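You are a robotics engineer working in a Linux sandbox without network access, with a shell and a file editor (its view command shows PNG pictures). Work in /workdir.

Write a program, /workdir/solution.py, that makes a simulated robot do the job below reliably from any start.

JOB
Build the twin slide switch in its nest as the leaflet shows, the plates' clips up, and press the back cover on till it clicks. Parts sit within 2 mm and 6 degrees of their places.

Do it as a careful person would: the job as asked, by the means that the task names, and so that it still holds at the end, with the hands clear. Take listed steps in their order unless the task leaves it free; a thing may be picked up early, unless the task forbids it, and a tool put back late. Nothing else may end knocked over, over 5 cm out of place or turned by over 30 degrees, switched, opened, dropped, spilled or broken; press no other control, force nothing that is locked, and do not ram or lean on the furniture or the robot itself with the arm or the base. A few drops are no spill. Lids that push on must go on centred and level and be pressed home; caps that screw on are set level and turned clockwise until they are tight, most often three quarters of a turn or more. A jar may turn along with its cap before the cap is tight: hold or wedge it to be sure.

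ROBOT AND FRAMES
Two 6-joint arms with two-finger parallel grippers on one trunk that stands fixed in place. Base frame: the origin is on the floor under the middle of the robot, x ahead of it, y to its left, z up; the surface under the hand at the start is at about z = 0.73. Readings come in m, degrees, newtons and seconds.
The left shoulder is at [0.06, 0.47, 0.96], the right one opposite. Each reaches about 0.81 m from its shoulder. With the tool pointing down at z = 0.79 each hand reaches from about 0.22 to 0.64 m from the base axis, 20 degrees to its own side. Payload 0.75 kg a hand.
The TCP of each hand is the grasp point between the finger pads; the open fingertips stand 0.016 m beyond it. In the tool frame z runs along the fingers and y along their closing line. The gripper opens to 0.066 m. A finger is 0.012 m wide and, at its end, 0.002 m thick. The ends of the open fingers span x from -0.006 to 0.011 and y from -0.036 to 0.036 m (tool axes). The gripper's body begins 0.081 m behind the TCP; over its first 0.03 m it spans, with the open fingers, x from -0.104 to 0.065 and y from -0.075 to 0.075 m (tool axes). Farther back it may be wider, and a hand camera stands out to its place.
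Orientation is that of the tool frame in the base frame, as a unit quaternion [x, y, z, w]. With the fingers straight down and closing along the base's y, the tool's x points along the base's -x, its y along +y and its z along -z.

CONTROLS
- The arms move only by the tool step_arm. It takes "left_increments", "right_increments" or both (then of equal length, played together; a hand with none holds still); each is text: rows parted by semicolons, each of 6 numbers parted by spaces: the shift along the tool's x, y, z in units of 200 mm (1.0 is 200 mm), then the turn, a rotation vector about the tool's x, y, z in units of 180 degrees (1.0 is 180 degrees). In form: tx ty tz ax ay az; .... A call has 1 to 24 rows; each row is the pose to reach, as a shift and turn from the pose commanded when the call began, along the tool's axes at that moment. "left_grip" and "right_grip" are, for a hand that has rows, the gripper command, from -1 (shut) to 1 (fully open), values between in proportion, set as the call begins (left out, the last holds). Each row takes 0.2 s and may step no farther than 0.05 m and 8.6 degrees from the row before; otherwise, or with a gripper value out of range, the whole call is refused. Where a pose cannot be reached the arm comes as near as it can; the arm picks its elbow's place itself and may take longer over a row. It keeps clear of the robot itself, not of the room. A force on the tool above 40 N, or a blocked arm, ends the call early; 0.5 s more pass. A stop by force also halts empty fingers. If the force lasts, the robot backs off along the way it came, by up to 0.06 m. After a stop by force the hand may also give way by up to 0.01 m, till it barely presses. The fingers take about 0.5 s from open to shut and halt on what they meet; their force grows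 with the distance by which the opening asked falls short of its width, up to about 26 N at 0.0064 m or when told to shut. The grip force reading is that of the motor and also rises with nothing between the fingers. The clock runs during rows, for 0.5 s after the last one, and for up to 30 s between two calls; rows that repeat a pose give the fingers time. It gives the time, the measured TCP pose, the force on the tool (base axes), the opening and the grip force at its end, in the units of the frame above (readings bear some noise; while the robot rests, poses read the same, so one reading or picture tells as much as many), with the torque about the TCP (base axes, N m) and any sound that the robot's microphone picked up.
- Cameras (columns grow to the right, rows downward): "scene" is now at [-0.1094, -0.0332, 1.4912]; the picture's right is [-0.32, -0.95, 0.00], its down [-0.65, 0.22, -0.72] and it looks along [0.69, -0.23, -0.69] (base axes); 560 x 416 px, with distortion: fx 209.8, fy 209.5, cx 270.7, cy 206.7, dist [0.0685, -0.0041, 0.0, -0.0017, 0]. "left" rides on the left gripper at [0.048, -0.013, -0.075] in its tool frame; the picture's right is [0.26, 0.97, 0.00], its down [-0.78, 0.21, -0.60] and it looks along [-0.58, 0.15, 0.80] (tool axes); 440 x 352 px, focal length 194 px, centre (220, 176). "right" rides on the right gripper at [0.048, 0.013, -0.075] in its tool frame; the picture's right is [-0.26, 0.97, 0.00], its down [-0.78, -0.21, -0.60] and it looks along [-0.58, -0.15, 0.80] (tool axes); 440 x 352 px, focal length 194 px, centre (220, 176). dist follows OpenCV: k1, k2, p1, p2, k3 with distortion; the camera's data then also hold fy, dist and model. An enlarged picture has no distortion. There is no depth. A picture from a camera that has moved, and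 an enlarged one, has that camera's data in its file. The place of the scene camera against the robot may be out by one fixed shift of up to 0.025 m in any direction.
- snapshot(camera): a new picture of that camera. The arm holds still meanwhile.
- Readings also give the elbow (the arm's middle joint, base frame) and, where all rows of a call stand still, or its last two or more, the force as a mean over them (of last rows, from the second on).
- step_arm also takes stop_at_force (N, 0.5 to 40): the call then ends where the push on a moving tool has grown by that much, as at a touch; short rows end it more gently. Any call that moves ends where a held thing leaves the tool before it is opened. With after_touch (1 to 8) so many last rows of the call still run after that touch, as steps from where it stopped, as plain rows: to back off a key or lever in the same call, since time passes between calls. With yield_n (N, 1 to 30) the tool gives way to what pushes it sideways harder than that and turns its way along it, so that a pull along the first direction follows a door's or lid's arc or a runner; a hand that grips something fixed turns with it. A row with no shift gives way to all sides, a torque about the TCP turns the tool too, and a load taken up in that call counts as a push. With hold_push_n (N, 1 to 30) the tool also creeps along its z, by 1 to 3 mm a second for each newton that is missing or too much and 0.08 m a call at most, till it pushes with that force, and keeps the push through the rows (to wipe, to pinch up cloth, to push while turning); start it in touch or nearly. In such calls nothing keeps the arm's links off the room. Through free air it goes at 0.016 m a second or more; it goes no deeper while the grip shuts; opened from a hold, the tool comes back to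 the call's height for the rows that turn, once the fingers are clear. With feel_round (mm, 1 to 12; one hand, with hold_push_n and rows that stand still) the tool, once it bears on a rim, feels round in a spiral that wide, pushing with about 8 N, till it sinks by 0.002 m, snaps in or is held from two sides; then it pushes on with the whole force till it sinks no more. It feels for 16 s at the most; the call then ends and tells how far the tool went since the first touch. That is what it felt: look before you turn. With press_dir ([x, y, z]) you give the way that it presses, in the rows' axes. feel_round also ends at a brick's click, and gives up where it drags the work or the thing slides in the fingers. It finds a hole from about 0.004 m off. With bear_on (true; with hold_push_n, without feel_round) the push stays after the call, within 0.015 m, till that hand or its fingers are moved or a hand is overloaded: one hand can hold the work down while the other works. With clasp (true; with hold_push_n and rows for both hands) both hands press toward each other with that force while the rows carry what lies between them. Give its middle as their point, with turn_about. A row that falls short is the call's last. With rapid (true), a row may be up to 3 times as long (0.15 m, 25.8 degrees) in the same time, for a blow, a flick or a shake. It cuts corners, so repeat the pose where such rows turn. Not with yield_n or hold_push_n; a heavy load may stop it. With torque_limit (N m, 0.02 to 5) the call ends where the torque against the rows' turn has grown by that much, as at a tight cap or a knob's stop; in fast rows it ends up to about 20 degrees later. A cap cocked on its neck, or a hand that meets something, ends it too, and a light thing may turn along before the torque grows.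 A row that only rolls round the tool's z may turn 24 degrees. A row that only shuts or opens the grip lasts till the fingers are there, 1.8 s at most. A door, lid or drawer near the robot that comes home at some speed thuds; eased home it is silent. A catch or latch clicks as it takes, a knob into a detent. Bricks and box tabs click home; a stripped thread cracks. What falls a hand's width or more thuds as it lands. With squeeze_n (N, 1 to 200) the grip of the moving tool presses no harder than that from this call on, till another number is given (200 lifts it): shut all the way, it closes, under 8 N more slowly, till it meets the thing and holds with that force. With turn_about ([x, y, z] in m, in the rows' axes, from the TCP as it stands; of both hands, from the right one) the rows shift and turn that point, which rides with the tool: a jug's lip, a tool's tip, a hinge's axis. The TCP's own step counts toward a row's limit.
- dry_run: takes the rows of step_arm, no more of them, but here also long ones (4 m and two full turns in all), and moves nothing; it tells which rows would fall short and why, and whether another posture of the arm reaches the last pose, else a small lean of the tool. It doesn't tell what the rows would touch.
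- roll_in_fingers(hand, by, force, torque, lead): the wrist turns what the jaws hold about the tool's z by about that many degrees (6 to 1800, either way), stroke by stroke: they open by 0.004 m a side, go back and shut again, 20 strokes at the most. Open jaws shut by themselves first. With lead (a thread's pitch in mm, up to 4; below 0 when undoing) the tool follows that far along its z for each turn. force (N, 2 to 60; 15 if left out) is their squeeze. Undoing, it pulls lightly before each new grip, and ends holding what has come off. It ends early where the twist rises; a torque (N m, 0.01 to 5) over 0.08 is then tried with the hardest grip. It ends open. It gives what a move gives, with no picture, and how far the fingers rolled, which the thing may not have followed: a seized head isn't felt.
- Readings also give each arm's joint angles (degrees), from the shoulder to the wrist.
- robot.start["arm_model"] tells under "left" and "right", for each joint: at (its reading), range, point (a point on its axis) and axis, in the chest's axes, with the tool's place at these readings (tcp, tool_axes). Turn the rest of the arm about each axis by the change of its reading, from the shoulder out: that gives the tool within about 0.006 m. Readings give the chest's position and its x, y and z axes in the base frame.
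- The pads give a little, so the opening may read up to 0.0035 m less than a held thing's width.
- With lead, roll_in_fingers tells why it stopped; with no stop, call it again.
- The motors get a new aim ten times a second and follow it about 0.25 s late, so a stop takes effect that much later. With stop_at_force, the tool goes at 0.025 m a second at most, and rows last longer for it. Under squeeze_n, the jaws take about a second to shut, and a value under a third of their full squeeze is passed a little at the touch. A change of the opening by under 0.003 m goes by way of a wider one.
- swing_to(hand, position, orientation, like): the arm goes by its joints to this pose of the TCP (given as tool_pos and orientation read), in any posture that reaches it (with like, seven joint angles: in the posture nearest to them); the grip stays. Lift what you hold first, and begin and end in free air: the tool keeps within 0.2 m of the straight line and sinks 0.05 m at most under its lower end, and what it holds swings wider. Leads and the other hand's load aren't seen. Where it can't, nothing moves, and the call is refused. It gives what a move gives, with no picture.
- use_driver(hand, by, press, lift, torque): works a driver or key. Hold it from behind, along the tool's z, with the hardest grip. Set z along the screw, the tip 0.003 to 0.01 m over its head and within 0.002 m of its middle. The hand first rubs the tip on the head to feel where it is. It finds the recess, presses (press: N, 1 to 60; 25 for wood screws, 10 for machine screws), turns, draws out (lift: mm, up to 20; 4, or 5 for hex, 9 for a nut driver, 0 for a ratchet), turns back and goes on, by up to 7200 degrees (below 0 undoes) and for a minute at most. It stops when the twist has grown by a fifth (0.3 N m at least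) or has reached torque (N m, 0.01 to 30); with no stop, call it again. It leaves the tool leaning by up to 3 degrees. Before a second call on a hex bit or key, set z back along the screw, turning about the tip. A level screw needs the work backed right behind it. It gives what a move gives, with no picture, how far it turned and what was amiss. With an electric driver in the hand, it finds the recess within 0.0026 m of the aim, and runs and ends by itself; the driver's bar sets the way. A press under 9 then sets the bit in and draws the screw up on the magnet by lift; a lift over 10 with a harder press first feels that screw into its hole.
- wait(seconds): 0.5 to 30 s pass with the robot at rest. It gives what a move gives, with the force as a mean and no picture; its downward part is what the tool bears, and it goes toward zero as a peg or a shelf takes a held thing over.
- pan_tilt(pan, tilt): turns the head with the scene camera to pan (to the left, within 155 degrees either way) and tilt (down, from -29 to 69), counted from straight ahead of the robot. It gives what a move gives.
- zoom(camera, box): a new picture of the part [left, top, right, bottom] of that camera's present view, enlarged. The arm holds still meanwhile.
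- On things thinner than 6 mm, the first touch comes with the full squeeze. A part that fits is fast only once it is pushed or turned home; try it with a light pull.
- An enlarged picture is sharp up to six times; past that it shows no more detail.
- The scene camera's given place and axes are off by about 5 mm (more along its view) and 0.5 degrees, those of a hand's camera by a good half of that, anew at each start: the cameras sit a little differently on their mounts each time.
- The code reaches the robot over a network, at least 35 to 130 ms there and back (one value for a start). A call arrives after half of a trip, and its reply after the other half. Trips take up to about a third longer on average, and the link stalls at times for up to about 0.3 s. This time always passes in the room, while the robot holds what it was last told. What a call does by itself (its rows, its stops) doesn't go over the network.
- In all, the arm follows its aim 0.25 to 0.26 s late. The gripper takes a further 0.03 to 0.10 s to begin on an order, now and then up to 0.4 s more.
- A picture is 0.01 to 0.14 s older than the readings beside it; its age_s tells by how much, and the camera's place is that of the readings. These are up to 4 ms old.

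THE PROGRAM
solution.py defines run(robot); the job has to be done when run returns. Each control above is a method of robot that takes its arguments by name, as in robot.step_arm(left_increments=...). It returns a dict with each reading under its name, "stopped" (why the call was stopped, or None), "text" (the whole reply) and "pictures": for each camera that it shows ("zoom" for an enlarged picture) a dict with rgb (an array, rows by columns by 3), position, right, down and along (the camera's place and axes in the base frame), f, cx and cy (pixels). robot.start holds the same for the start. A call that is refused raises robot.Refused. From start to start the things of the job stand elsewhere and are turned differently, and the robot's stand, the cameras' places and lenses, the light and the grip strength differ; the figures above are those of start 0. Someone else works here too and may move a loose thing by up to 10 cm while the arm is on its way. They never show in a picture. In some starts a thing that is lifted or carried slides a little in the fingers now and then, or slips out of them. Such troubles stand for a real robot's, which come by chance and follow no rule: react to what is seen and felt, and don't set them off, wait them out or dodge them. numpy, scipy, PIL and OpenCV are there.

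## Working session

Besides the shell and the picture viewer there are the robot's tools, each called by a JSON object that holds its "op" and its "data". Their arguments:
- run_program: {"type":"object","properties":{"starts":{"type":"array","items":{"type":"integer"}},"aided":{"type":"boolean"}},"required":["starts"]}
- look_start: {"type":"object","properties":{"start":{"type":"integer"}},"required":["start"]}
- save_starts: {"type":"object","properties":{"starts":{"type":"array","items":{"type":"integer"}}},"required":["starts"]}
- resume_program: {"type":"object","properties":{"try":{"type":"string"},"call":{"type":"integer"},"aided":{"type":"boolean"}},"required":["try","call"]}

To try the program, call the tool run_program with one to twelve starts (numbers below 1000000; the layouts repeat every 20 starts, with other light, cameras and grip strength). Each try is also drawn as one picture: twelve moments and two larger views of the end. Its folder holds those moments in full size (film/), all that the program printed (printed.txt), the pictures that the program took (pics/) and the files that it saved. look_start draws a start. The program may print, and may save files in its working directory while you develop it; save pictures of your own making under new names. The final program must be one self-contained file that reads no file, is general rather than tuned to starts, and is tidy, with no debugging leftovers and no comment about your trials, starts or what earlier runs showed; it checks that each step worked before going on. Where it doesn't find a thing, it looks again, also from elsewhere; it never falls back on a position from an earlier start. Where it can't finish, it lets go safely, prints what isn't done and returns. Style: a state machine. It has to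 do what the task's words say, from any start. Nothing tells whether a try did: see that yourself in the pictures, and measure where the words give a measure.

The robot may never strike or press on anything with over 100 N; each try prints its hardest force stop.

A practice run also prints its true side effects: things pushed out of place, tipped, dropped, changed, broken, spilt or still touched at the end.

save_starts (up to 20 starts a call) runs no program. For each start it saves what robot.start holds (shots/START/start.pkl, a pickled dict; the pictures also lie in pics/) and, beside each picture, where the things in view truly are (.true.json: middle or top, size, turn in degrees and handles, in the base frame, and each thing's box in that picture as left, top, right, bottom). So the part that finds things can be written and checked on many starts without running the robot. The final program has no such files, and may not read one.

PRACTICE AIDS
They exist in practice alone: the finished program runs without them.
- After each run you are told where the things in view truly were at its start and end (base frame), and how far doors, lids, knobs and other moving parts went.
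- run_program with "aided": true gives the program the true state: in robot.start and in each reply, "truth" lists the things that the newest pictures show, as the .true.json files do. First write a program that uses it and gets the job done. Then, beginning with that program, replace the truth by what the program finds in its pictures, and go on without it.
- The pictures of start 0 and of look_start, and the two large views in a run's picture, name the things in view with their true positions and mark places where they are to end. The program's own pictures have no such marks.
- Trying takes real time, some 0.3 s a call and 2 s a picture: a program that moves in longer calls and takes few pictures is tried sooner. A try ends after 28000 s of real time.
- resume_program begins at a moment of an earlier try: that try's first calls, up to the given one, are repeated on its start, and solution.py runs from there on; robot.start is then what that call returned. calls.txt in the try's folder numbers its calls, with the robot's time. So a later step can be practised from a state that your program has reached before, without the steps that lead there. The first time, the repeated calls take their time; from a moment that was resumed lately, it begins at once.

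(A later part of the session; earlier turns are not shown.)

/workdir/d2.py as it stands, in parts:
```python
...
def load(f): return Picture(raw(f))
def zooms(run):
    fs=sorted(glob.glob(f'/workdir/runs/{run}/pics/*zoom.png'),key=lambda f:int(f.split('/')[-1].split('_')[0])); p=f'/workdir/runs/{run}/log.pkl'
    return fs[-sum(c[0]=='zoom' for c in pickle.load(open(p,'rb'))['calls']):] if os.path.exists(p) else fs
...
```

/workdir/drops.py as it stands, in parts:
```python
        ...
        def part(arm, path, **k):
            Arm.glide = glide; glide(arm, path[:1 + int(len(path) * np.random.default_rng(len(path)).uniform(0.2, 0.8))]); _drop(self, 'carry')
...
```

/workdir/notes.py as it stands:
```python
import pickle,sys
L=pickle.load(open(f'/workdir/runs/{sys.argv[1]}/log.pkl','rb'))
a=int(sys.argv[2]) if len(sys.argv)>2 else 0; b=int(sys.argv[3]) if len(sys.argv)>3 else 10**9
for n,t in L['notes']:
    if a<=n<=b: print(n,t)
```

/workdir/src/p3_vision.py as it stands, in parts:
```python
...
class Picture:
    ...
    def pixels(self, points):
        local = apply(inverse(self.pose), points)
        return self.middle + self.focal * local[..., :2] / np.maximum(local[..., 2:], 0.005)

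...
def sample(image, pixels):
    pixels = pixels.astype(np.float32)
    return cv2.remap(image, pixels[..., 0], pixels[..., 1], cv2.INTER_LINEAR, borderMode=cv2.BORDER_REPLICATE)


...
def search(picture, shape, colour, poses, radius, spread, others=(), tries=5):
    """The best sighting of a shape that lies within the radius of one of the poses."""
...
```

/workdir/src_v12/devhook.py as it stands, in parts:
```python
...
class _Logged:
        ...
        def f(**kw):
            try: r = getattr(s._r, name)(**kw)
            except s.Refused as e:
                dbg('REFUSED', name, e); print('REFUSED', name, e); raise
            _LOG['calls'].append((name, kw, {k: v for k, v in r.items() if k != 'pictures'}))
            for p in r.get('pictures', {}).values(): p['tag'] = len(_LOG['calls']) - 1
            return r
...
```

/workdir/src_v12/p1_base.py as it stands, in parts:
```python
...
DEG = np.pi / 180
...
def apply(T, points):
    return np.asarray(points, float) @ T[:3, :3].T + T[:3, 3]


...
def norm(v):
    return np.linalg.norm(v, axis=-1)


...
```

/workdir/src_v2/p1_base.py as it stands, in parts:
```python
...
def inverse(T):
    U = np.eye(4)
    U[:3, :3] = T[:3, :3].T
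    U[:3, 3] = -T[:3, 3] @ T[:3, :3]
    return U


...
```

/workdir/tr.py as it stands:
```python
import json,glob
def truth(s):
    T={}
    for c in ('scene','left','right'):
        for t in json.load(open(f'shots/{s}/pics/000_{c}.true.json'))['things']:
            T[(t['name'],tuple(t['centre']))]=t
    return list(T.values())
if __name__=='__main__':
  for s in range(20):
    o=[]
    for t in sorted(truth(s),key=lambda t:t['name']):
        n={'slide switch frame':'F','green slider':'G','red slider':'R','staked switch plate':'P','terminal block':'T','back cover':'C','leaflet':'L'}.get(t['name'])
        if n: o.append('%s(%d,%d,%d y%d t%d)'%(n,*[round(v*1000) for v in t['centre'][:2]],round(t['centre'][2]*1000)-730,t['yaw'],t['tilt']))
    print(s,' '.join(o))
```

View /tmp/m.png

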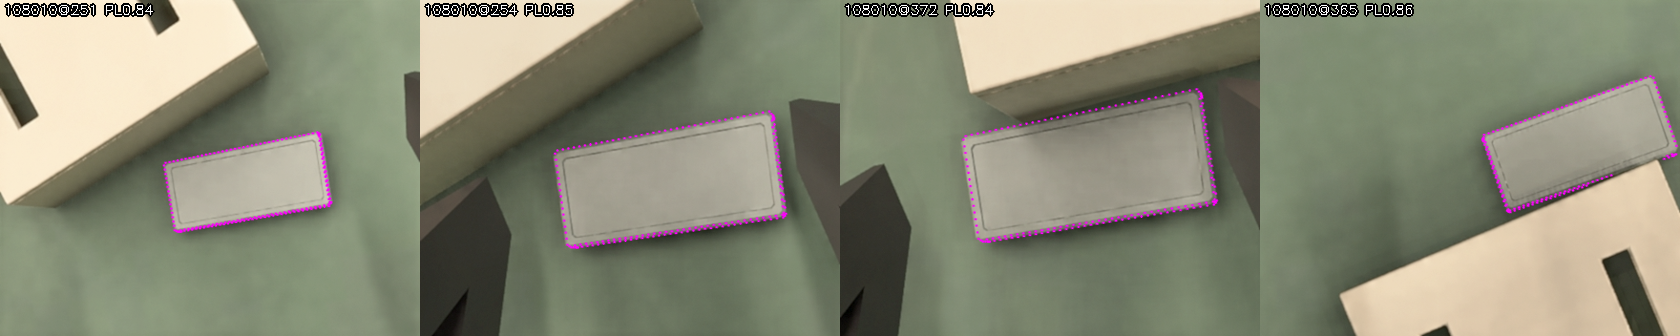

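```bash
cd /workdir && export OMP_NUM_THREADS=1 OPENBLAS_NUM_THREADS=1; python3 notes.py 040_start108114 | grep -v "near \|learn\|bias\|candidate\|sink miss\|swing end" | awk '/DROP staked/{c++} c>=2' | cut -c1-200 | grep -n "DROP\|found\|review\|TROUBLE\|part \|located\|FELT" | head -50; python3 notes.py 040_start108010 | grep "DROP\|swi\[2" | cut -c1-200; python3 notes.py 040_start108203 | grep -v "near \|learn\|bias\|candidate\|sink miss\|swing end" | awk '/DROP term/{c++} c>=2' | cut -c1-200 | grep "DROP\|found\|review\|TROUBLE\|part \|located\|FELT\|TILT" | head -50; ls runs/040_start108010/pics | tail -3
```

```text
1:266 TROUBLE DROP staked switch plate [313.   0. 833.] tilt 99
3:269   part switch plate pick cost 7.1 left lean 0 (on part 0) width 17 open 29 q [-62.  53.  66.   1.  62. -61.]
5:275   located q 0.01 [293.7  16.7 738.4] yaw -91 tilt 90 options -0.07/0.00 0.01/0.01 -0.06/0.01 0.01/0.01 -0.07/0.00
6:278   review ter[407  58 739] swi[359  64 738] swi[542  73 732] | dropped swi[ 240 -139  738] ter[407  56 739]
8:278   part switch plate pick cost 25.6 right lean 36 (on part 55) width 37 open 49 q [48. 66. 47. 41. 67. 75.]
10:284   located q 0.84 [357.3  64.1 738.6] yaw 55 tilt 94 options 0.77/0.84 0.22/0.22 0.07/0.14 0.76/0.76
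13:284   pick cost 32.2 right lean 40 (on part 55) width 37 open 49 q [  47.   68.   43.   45.   71. -107.]
15:288   located q 0.71 [354.9  67.  738.5] yaw -125 tilt 90 options 0.53/0.60 0.43/0.43 0.33/0.40 0.71/0.71
18:288   pick cost 30.1 right lean 36 (on part 55) width 37 open 49 q [  49.   67.   43.   41.   70. -105.]
29:305   FELT bench at -0.5
31:308   part switch plate pick cost 9.0 left lean 30 (on part 10) width 37 open 49 q [ -53.   43.   94.  -44.   26. -105.]
33:314   located q 0.92 [331.6   1.1 732.2] yaw -180 tilt 180 options 0.64/0.71 0.91/0.91 0.65/0.72 0.92/0.92
36:314   pick cost 6.8 left lean 25 (on part 25) width 17 open 29 q [-68.  50.  77.  32.  49. -88.]
38:318   located q 0.84 [334.4   1.9 732.2] yaw 1 tilt 0 options 0.78/0.85 0.84/0.84 0.50/0.57 0.79/0.79
41:318   pick cost 5.3 left lean 25 (on part 25) width 17 open 29 q [-68.  50.  77.  32.  49. -88.]
50:333   part switch plate pick cost 35.4 left lean 50 (on part 130) width 37 open 49 q [-26.  62.  64. -64.  51. 107.]
53:337   located q 0.33 [527.1  38.2 751.3] yaw -90 tilt 180 options -0.11/0.02 0.13/0.18 0.17/0.24 -0.12/0.03 -0.03/0.17 0.09/0.24 0.12/0.32 0.13/0.13 0.02/0.29 0.14/0.34 0.20/0.28 0.21/0.38 0.33/0.37 0
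54:340   review bac[ 553 -637  743] swi[ 460 -428  737] | dropped bac[ 351 -236  743]
56:340   part switch plate pick cost 8.5 right lean 5 (on part 35) width 37 open 49 q [  2.  31. 109.  10.  38. -75.]
58:346   located q 0.19 [ 454.9 -411.8  732.4] yaw 176 tilt 180 options 0.05/0.12 0.13/0.13 0.09/0.16 0.19/0.19
59:349   review ter[ 582 -222  739] swi[464 137 732] | dropped ter[ 592 -236  739]
61:349   part switch plate pick cost 1.6 left lean 20 (on part 20) width 17 open 29 q [ -38.   41.   95.   -6.   26. -168.]
63:354   located q 0.04 [448.3 150.9 738.5] yaw 91 tilt 90 options -0.07/0.00 0.03/0.03 -0.04/0.03 0.04/0.04
64:357   review ter[405  54 739] | dropped ter[407  58 739]
66:367   found nes[494  19 740] rac[ 497 -104  737] hol[499 251 738] fra[300 580 742] red[380 580 744] swi[460 580 734] bac[ 351 -236  743] ter[404  54 739] ter[ 592 -236  739]
68:371   review | dropped
69:377   review | dropped
70:380   review | dropped
71:383   review swi[ 242 -142  738] | dropped
73:383   part switch plate pick cost inf left lean 90 (on part 20) width 17 open 29 q [ -69.   87.   24.  -35.  156. -123.]
74:383 TROUBLE no hand can get at the switch plate
77:395   found nes[494  19 740] rac[ 497 -104  737] hol[499 251 738] fra[300 580 742] red[380 580 744] swi[460 580 734] bac[ 351 -236  743] ter[404  54 739] ter[ 592 -236  739]
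79:399   review | dropped
80:405   review | dropped
81:408   review | dropped
82:411   review | dropped
83:417   review | dropped
84:420   review | dropped
85:425   review | dropped
86:428   review | dropped
88:438   found nes[494  19 740] rac[ 497 -104  737] hol[499 251 738] fra[300 580 742] red[380 580 744] swi[460 580 734] bac[ 351 -236  743] ter[404  54 739] ter[ 592 -236  739]
90:442   review | dropped
91:448   review | dropped
92:451   review | dropped
93:454   review | dropped
94:460   review | dropped
95:463   review | dropped
96:469   review | dropped
97:472   review | dropped
99:482   found nes[494  19 740] rac[ 497 -104  737] hol[499 251 738] fra[300 580 742] red[380 580 744] swi[460 580 734] bac[ 351 -236  743] ter[404  54 739] ter[ 592 -236  739] swi[ 548 -523  732]
55 TROUBLE DROP slide switch frame [336. 201. 845.] tilt 101
128 TROUBLE DROP red slider [401.  55. 822.] tilt 97
202 TROUBLE DROP staked switch plate [362.   6. 817.] tilt 105
214   review swi[255   9 738] swi[483 -98 746] | dropped swi[483 -98 747]
238 TROUBLE DROP staked switch plate [ 471. -235.  844.] tilt 100
538 TROUBLE DROP terminal block [ 343. -178.  811.] tilt 108
548   review ter[ 418 -199  739] | dropped swi[255   9 738]
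565 TROUBLE DROP terminal block [415. 161. 839.] tilt 100
653 TROUBLE DROP back cover [ 302. -124.  835.] tilt 98
382 TROUBLE DROP terminal block [372.  13. 841.] tilt 100
385   part terminal block pick cost 1.4 right lean 25 (on part 25) width 17 open 29 q [ 66.  54.  69. -29.  51. -91.]
389   located q 0.01 [359.9  32.4 738.4] yaw 90 tilt 90 options -0.06/0.01 0.01/0.01 -0.05/0.02 -0.06/0.01
392   review ter[422 106 739] ter[423  54 738] | dropped ter[374  94 739]
392   part terminal block pick cost 3.6 left lean 40 (on part 40) width 17 open 29 q [-54.  38. 112. 110.  20.  46.]
398   located q 0.83 [423.9 106.6 739.1] yaw 156 tilt 0 options 0.80/0.87 0.83/0.83 0.64/0.71
398   TILT true/seen 0/0
398   pick cost 3.7 left lean 40 (on part 40) width 17 open 29 q [-53.  38. 112. 111.  19.  46.]
413   part terminal block pick cost 15.1 left lean 50 (on part 40) width 47 open 59 q [ -46.   42.  109. -152.   22.  164.]
417   located q 0.82 [428.5  45.3 738.1] yaw 34 tilt 90 options 0.64/0.71 0.82/0.82 0.72/0.79
417   TILT true/seen 90/90
417   pick cost 24.8 right lean 36 (on part 55) width 47 open 59 q [44. 65. 49. 40. 58. 89.]
423   located q 0.78 [424.1  57.6 738.5] yaw -148 tilt 90 options 0.32/0.39 0.78/0.78 0.32/0.39
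423   TILT true/seen 90/90
423   pick cost 23.2 left lean 50 (on part 40) width 47 open 59 q [ -46.   42.  109. -153.   23.  164.]
429   located q 0.80 [428.7  44.8 738.2] yaw 34 tilt 90 options 0.63/0.70 0.80/0.80 0.72/0.79
429   TILT true/seen 90/90
429   pick cost 37.2 left lean 0 (on part 90) width 47 open 59 q [-50.  57.  59.   1.  65.   6.]
433   located q 0.81 [426.   57.1 738.5] yaw -148 tilt 90 options 0.42/0.49 0.81/0.81 0.55/0.62
433   TILT true/seen 90/90
433   pick cost 25.1 left lean 0 (on part 90) width 47 open 59 q [-49.  56.  59.   1.  65.   9.]
453   FELT bench at 0.2
456   part terminal block pick cost 14.6 right lean 50 (on part 40) width 47 open 59 q [  49.   44.  104.  109.   32. -135.]
462   located q 0.80 [335.    2.4 737.9] yaw -180 tilt 129 options 0.61/0.68 0.73/0.73 0.73/0.80
462   TILT true/seen 90/129
462   pick cost 26.6 left lean 29 (on part 100) width 47 open 59 q [ -54.   42.   95.  -42.   25. -108.]
468   located q 0.46 [331.3  -5.4 738.7] yaw -1 tilt 90 options 0.22/0.29 0.46/0.46 0.26/0.33
468   TILT true/seen 90/90
468   pick cost 22.7 right lean 50 (on part 40) width 47 open 59 q [  49.   44.  105.  112.   31. -136.]
474   located q 0.80 [335.2   7.7 737.9] yaw -180 tilt 90 options 0.63/0.70 0.80/0.80 0.76/0.83
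474   TILT true/seen 90/90
474   pick cost 32.7 left lean 50 (on part 40) width 47 open 59 q [ -49.   44.  106. -107.   32.  140.]
480   located q 0.83 [330.   -9.6 738. ] yaw 1 tilt 90 options 0.58/0.65 0.83/0.83 0.62/0.69
480   TILT true/seen 90/90
480   pick cost 46.6 right lean 50 (on part 40) width 47 open 59 q [  48.   44.  105.  108.   33. -135.]
486   located q 0.81 [334.9   2.2 738.1] yaw -179 tilt 129 options 0.61/0.68 0.70/0.70 0.74/0.81
486   TILT true/seen 90/129
486   pick cost 74.6 left lean 29 (on part 100) width 47 open 59 q [ -54.   42.   95.  -41.   25. -109.]
492   located q 0.47 [331.3  -5.4 738.6] yaw -1 tilt 90 options 0.22/0.29 0.47/0.47 0.25/0.32
492   TILT true/seen 90/90
492   pick cost 58.9 left lean 10 (on part 100) width 47 open 59 q [ -59.   47.   78.   -6.   46. -143.]
510   FELT bench at 0.5
513   part terminal block pick cost 14.6 right lean 50 (on part 40) width 47 open 59 q [  49.   44.  104.  109.   32. -134.]
519   located q 0.79 [333.8   4.6 737.9] yaw -180 tilt 129 options 0.60/0.67 0.71/0.71 0.72/0.79
519   TILT true/seen 90/129
519   pick cost 26.6 left lean 29 (on part 100) width 47 open 59 q [ -54.   42.   96.  -42.   24. -107.]
525   located q 0.46 [330.1  -3.  738.6] yaw -1 tilt 90 options 0.22/0.29 0.46/0.46 0.25/0.32
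525   TILT true/seen 90/90
525   pick cost 22.7 right lean 50 (on part 40) width 47 open 59 q [  49.   44.  105.  111.   31. -136.]
531   located q 0.81 [333.9   4.5 738. ] yaw -180 tilt 129 options 0.62/0.69 0.71/0.71 0.74/0.81
759_zoom.png
767_zoom.json
767_zoom.png
```

```bash
cd /workdir && export OMP_NUM_THREADS=1 OPENBLAS_NUM_THREADS=1; python3 multi.py 040_108203@417 040_108203@423 040_108203@462 040_108203@468 040_108203@474 040_108203@480 040_108203@433 040_108010@414
```

```text
(no output)
```

View /tmp/m.png

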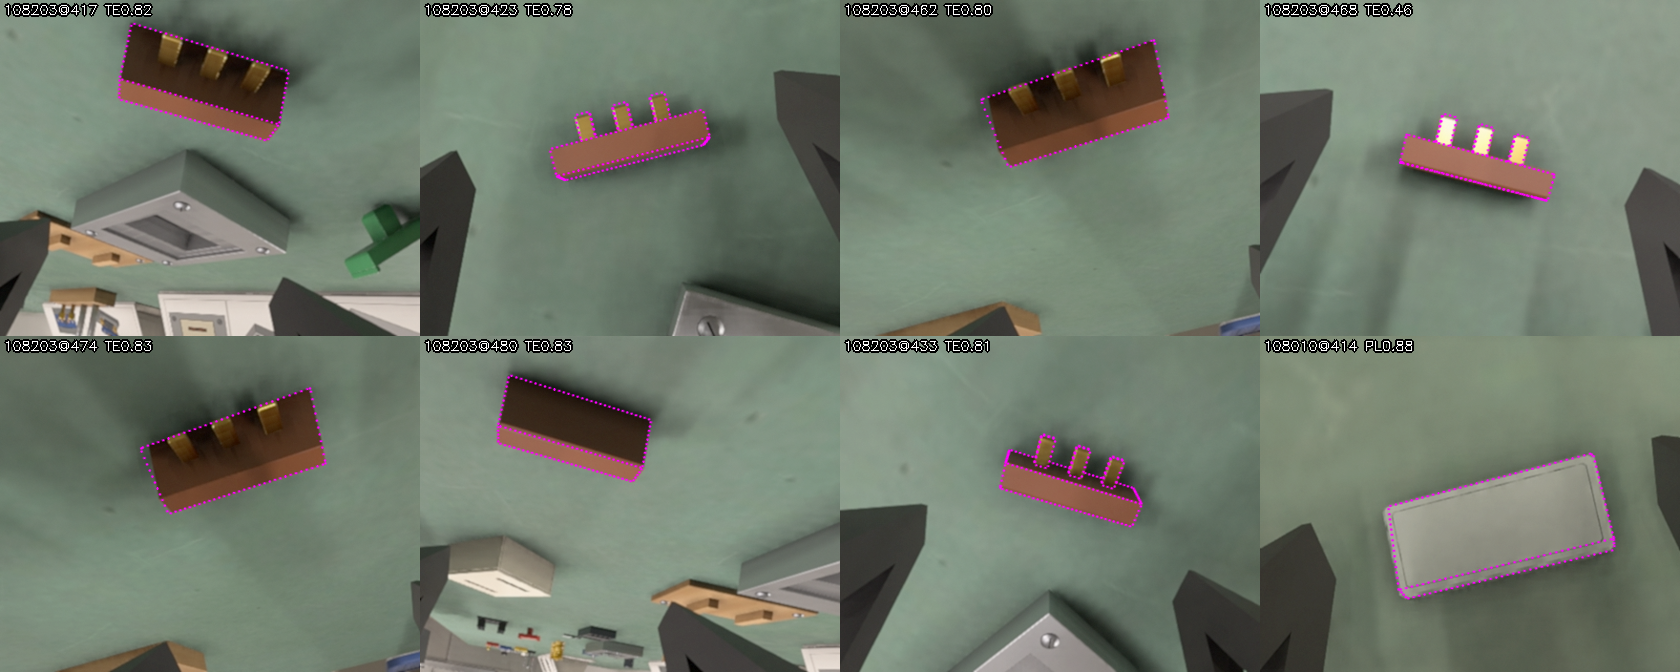

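```bash
cd /workdir && export OMP_NUM_THREADS=1 OPENBLAS_NUM_THREADS=1; cat > t_face.py <<'E'
from d2 import *
import re
def pattern(picture, shape, pose):
    eye = apply(inverse(pose), picture.eye)
    size = shape.high[0] * (0.75, 0.6, eye[2] > 0)
    spots = np.dstack([*np.mgrid[-1:1:57j, -1:1:21j], np.ones((57, 21))]) * size
    shade = np.log(sample(picture.smooth, picture.pixels(apply(pose, spots))).mean(2) + 8)
    d=np.abs(shade - cv2.GaussianBlur(shade, (0, 0), 2.5))
    return eye[2]/norm(eye), np.percentile(d,80), np.percentile(d,90)
out=[]
for r in sorted(glob.glob('runs/03[3-9]_*')+glob.glob('runs/04*'))[int(sys.argv[1])::2]:
    run=r[5:]; L=pickle.load(open(r+'/log.pkl','rb')); Zs=dict(zip([n for n,c in enumerate(L['calls']) if c[0]=='zoom'],zooms(run)))
    for n,t in L['notes']:
        k=t.split()[0]
        if k not in('located','SEATED'): continue
        fs=[f for f in L['fits'] if f['tag']==n and f['shape'] in('PLATE','TERMINAL')]
        if not fs: continue
        q=float(re.search(r'q (\S+)',t).group(1)); f=min(fs[::-1],key=lambda f:abs(f['q']-q))
        if q<0.45: continue
        T=[x for x in L['calls'][n][2].get('truth',[]) if ('switch plate' if f['shape']=='PLATE' else 'terminal') in x['name']]
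        if not T: continue
        T=min(T,key=lambda x:norm(np.array(x['centre'])-f['pose'][:3,3]))
        pic=load(Zs[n]); pic.pose=f['cam']
        out.append((run,n,k,f['shape'],q,T['tilt'],round(np.arccos(np.clip(f['pose'][2,2],-1,1))/DEG),*pattern(pic,globals()[f['shape']],f['pose'])))
pickle.dump(out,open('/tmp/face%s.pkl'%sys.argv[1],'wb'))
E
(python3 t_face.py 0 & python3 t_face.py 1; wait); cat > a_.py <<'E'
import pickle,numpy as np,glob,re
O=pickle.load(open('/tmp/face0.pkl','rb'))+pickle.load(open('/tmp/face1.pkl','rb'))
for sh in('PLATE','TERMINAL'):
    up=[o for o in O if o[3]==sh and o[5]<60 and o[7]>0.4]
    print(sh,len(up),'p80',np.round(np.percentile([o[8] for o in up],[0,1,5,50]),3),'p90',np.round(np.percentile([o[9] for o in up],[0,1,5,50]),3))
    for o in O:
        if o[3]==sh and o[5]>=60 and (sh=='TERMINAL' or o[5]<170 or o[8]>0.012): print('  ',o[0][9:],*o[1:3],*o[4:7],'%.2f %.3f %.3f'%o[7:])
print('low looks that took the wide fit')
for r in sorted(glob.glob('runs/03[3-9]_*')+glob.glob('runs/04*')):
    L=pickle.load(open(r+'/log.pkl','rb')); N=L['notes']; part=''
    for k,(n,t) in enumerate(N):
        if t.startswith('  located'): loc=t[:60]
        if t.startswith('  part'): part=t[7:18]
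        if t.startswith('  low look'):
            a,b,c=map(float,re.findall(r'near (\S+) far (\S+) apart (\S+)',N[k-1][1])[0])
            if b>a+0.12 and c>0.65:
                name=part.split()[0]; T=[x['tilt'] for x in L['calls'][n][2].get('truth',[]) if name in x['name']]
                print(r[5:],n,part,loc[10:],N[k-1][1].strip(),T)
E
python3 a_.py | cut -c1-230
```

```text
PLATE 480 p80 [0.118 0.132 0.151 0.2  ] p90 [0.167 0.19  0.213 0.297]
   108010 473 located 0.59 90 90 -0.78 0.298 0.399
   108203 267 located 0.48 90 90 0.19 0.040 0.073
   108203 273 located 0.84 90 90 -0.65 0.258 0.424
   108114 284 located 0.84 90 94 0.05 0.016 0.021
   108114 288 located 0.71 90 90 -0.68 0.216 0.356
   108114 602 located 0.68 90 90 0.27 0.001 0.001
   108114 605 located 0.67 90 90 -0.21 0.001 0.001
   108114 608 located 0.74 90 90 -0.07 0.001 0.001
   108114 611 located 0.75 90 90 -0.08 0.001 0.001
   108114 614 located 0.75 90 90 -0.08 0.001 0.001
   108114 617 located 0.75 90 90 -0.07 0.001 0.001
   108114 620 located 0.74 90 90 -0.07 0.001 0.001
   108114 623 located 0.75 90 90 -0.08 0.001 0.001
   108114 626 located 0.75 90 90 -0.08 0.001 0.001
   108114 629 located 0.75 90 90 -0.08 0.001 0.002
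   108114 632 located 0.75 90 90 -0.08 0.001 0.001
   108114 635 located 0.75 90 90 -0.08 0.001 0.002
   108114 638 located 0.74 90 90 -0.07 0.001 0.001
   108114 641 located 0.45 90 90 -0.07 0.001 0.001
   108114 644 located 0.74 90 90 -0.08 0.001 0.002
TERMINAL 326 p80 [0.03  0.034 0.039 0.055] p90 [0.061 0.069 0.082 0.129]
   108203 417 located 0.82 90 90 -0.76 0.202 0.293
   108203 423 located 0.78 90 90 -0.11 0.016 0.020
   108203 429 located 0.8 90 90 -0.77 0.191 0.284
   108203 433 located 0.81 90 90 0.30 0.100 0.154
   108203 462 located 0.8 90 129 -0.99 0.124 0.158
   108203 468 located 0.46 90 90 -0.00 0.013 0.016
   108203 474 located 0.8 90 90 -0.78 0.100 0.148
   108203 480 located 0.83 90 90 -0.79 0.021 0.033
   108203 486 located 0.81 90 129 -0.99 0.127 0.193
   108203 492 located 0.47 90 90 -0.00 0.009 0.012
   108203 519 located 0.79 90 129 -0.99 0.129 0.167
   108203 525 located 0.46 90 90 -0.01 0.010 0.013
   108203 531 located 0.81 90 129 -0.99 0.127 0.170
   108203 537 located 0.49 90 90 -0.01 0.011 0.016
   108203 564 located 0.81 90 129 -0.99 0.129 0.167
   108203 570 located 0.5 90 90 0.01 0.003 0.004
   108203 576 located 0.74 90 90 -0.77 0.114 0.172
   108203 582 located 0.53 90 90 -0.16 0.018 0.036
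   108203 588 located 0.82 90 129 -0.99 0.124 0.173
   108203 594 located 0.48 90 90 -0.01 0.010 0.013
   108203 621 located 0.81 90 129 -0.99 0.126 0.162
   108203 627 located 0.47 90 90 -0.01 0.010 0.013
   108203 633 located 0.8 90 129 -0.99 0.126 0.161
   108203 639 located 0.49 90 90 -0.01 0.010 0.014
   108203 666 located 0.76 90 90 -0.77 0.105 0.157
   108203 672 located 0.82 90 90 -0.79 0.021 0.033
   108203 678 located 0.8 90 90 -0.79 0.100 0.152
   108203 684 located 0.83 90 90 -0.79 0.020 0.035
   108203 690 located 0.82 90 129 -0.99 0.126 0.190
   108203 696 located 0.45 90 90 -0.00 0.007 0.010
   108203 711 located 0.8 90 90 -0.79 0.093 0.139
low looks that took the wide fit
033_start30010 135 green slide q 0.49 [500.4  97.5 738.5] yaw 105 tilt 90 options near 0.42 far 0.74 apart 1.62 [ -0.54  -0.24   0.53   4.39 -14.46  -0.33] [74]
033_start33008 258 switch plat q 0.68 [562.   -4.  731.8] yaw -128 tilt 2 options near 0.62 far 0.80 apart 2.70 [-0.63  0.62  3.39  9.23 17.05 -4.41] [0, 5, 14]
033_start35007 235 red slider  q 0.63 [435.6 143.2 738.7] yaw -50 tilt 90 options near 0.45 far 0.88 apart 0.68 [ 1.5   1.11 -1.86 -5.56  6.3  -0.54] [80]
033_start35007 315 red slider  q 0.63 [435.7 144.6 737.7] yaw -51 tilt 90 options near 0.51 far 0.92 apart 0.80 [ 0.87  0.75 -1.69 -6.52  7.51 -0.26] [80]
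033_start35007 325 red slider  q 0.64 [435.9 144.1 737.9] yaw -51 tilt 90 options near 0.52 far 0.91 apart 0.82 [ 0.83  0.73 -1.7  -6.71  7.61 -0.12] [80]
033_start35007 345 red slider  q 0.62 [435.9 144.5 737.7] yaw -51 tilt 90 options near 0.52 far 0.91 apart 0.78 [ 0.74  0.67 -1.61 -6.47  7.46 -0.05] [80]
033_start35007 375 red slider  q 0.62 [436.  144.3 737.7] yaw -51 tilt 90 options near 0.52 far 0.91 apart 0.82 [ 0.87  0.74 -1.71 -6.65  7.65 -0.11] [80]
033_start35007 395 red slider  q 0.65 [436.2 144.4 737.8] yaw -50 tilt 90 options near 0.51 far 0.90 apart 0.81 [ 0.96  0.79 -1.76 -6.74  7.59 -0.37] [80]
033_start35007 405 red slider  q 0.63 [435.8 143.9 737.9] yaw -50 tilt 90 options near 0.50 far 0.91 apart 0.82 [ 1.    0.77 -1.78 -6.76  7.49 -0.72] [80]
033_start35007 415 red slider  q 0.63 [435.8 144.4 737.7] yaw -51 tilt 90 options near 0.51 far 0.92 apart 0.80 [ 0.86  0.7  -1.67 -6.47  7.43 -0.27] [80]
034_start43413 136 green slide q 0.52 [533.4 124.8 738.4] yaw 178 tilt 90 options near 0.45 far 0.78 apart 1.00 [-0.32 -1.93 -0.04  3.59  0.31 -1.03] [77]
035_start50101 248 red slider  q 0.75 [525.6 123.6 745.5] yaw 93 tilt 0 options 0 near 0.73 far 0.89 apart 1.73 [-1.17  1.7   2.77 -6.46  3.39 -1.52] [3]
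035_start50101 314 green slide q 0.82 [489.8 123.7 748.7] yaw 92 tilt 2 options 0 near 0.69 far 0.89 apart 1.02 [ 0.1  -1.31  1.71  4.49  1.48 -0.17] [3]
035_start61219 43 frame pick  q 0.62 [445.7   8.3 733.6] yaw 62 tilt 2 options 0 near 0.43 far 0.74 apart 1.30 [-0.1   0.53 -4.58 -5.19  2.53  0.16] [0]
```

```bash
cd /workdir && export OMP_NUM_THREADS=1 OPENBLAS_NUM_THREADS=1; sed -i 's/np.percentile(d,80), np.percentile(d,90)/np.percentile(d,95), np.std(shade - cv2.GaussianBlur(shade, (0, 0), 4))/' t_face.py; (python3 t_face.py 0 & python3 t_face.py 1; wait); cat > a_.py <<'E'
import pickle,numpy as np,glob,re
O=pickle.load(open('/tmp/face0.pkl','rb'))+pickle.load(open('/tmp/face1.pkl','rb'))
for sh in('PLATE','TERMINAL'):
    up=[o for o in O if o[3]==sh and o[5]<60 and o[7]>0.4]
    print(sh,len(up),'p95',np.round(np.percentile([o[8] for o in up],[0,1,5,50]),3),'std',np.round(np.percentile([o[9] for o in up],[0,1,5,50]),3))
    print(' '.join('%d:%.3f/%.3f'%(o[1],*o[8:]) for o in O if o[3]==sh and o[5]>=60 and abs(o[7])>0.4))
E
python3 a_.py;  python3 multi.py 040_108114@602 040_108114@611 040_108114@383 040_108114@314 040_108010@473 040_108203@267 040_108114@284 040_108203@468
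```

```text
PLATE 480 p95 [0.228 0.257 0.278 0.413] std [0.13  0.145 0.156 0.215]
245:0.018/0.012 308:0.009/0.008 194:0.023/0.019 197:0.008/0.005 238:0.010/0.010 251:0.009/0.007 261:0.009/0.007 271:0.008/0.006 281:0.008/0.007 291:0.009/0.007 301:0.008/0.006 311:0.008/0.007 321:0.009/0.007 331:0.009/0.007 365:0.019/0.014 369:0.031/0.022 440:0.005/0.003 446:0.015/0.012 473:0.514/0.284 273:0.505/0.308 288:0.461/0.274
TERMINAL 326 p95 [0.1   0.126 0.155 0.232] std [0.068 0.076 0.087 0.118]
417:0.375/0.242 429:0.352/0.239 462:0.177/0.126 474:0.223/0.138 480:0.058/0.036 486:0.218/0.136 519:0.185/0.127 531:0.189/0.129 564:0.190/0.130 576:0.258/0.156 588:0.194/0.129 621:0.181/0.128 633:0.180/0.128 666:0.226/0.144 672:0.060/0.036 678:0.217/0.141 684:0.057/0.036 690:0.212/0.134 711:0.209/0.133
```

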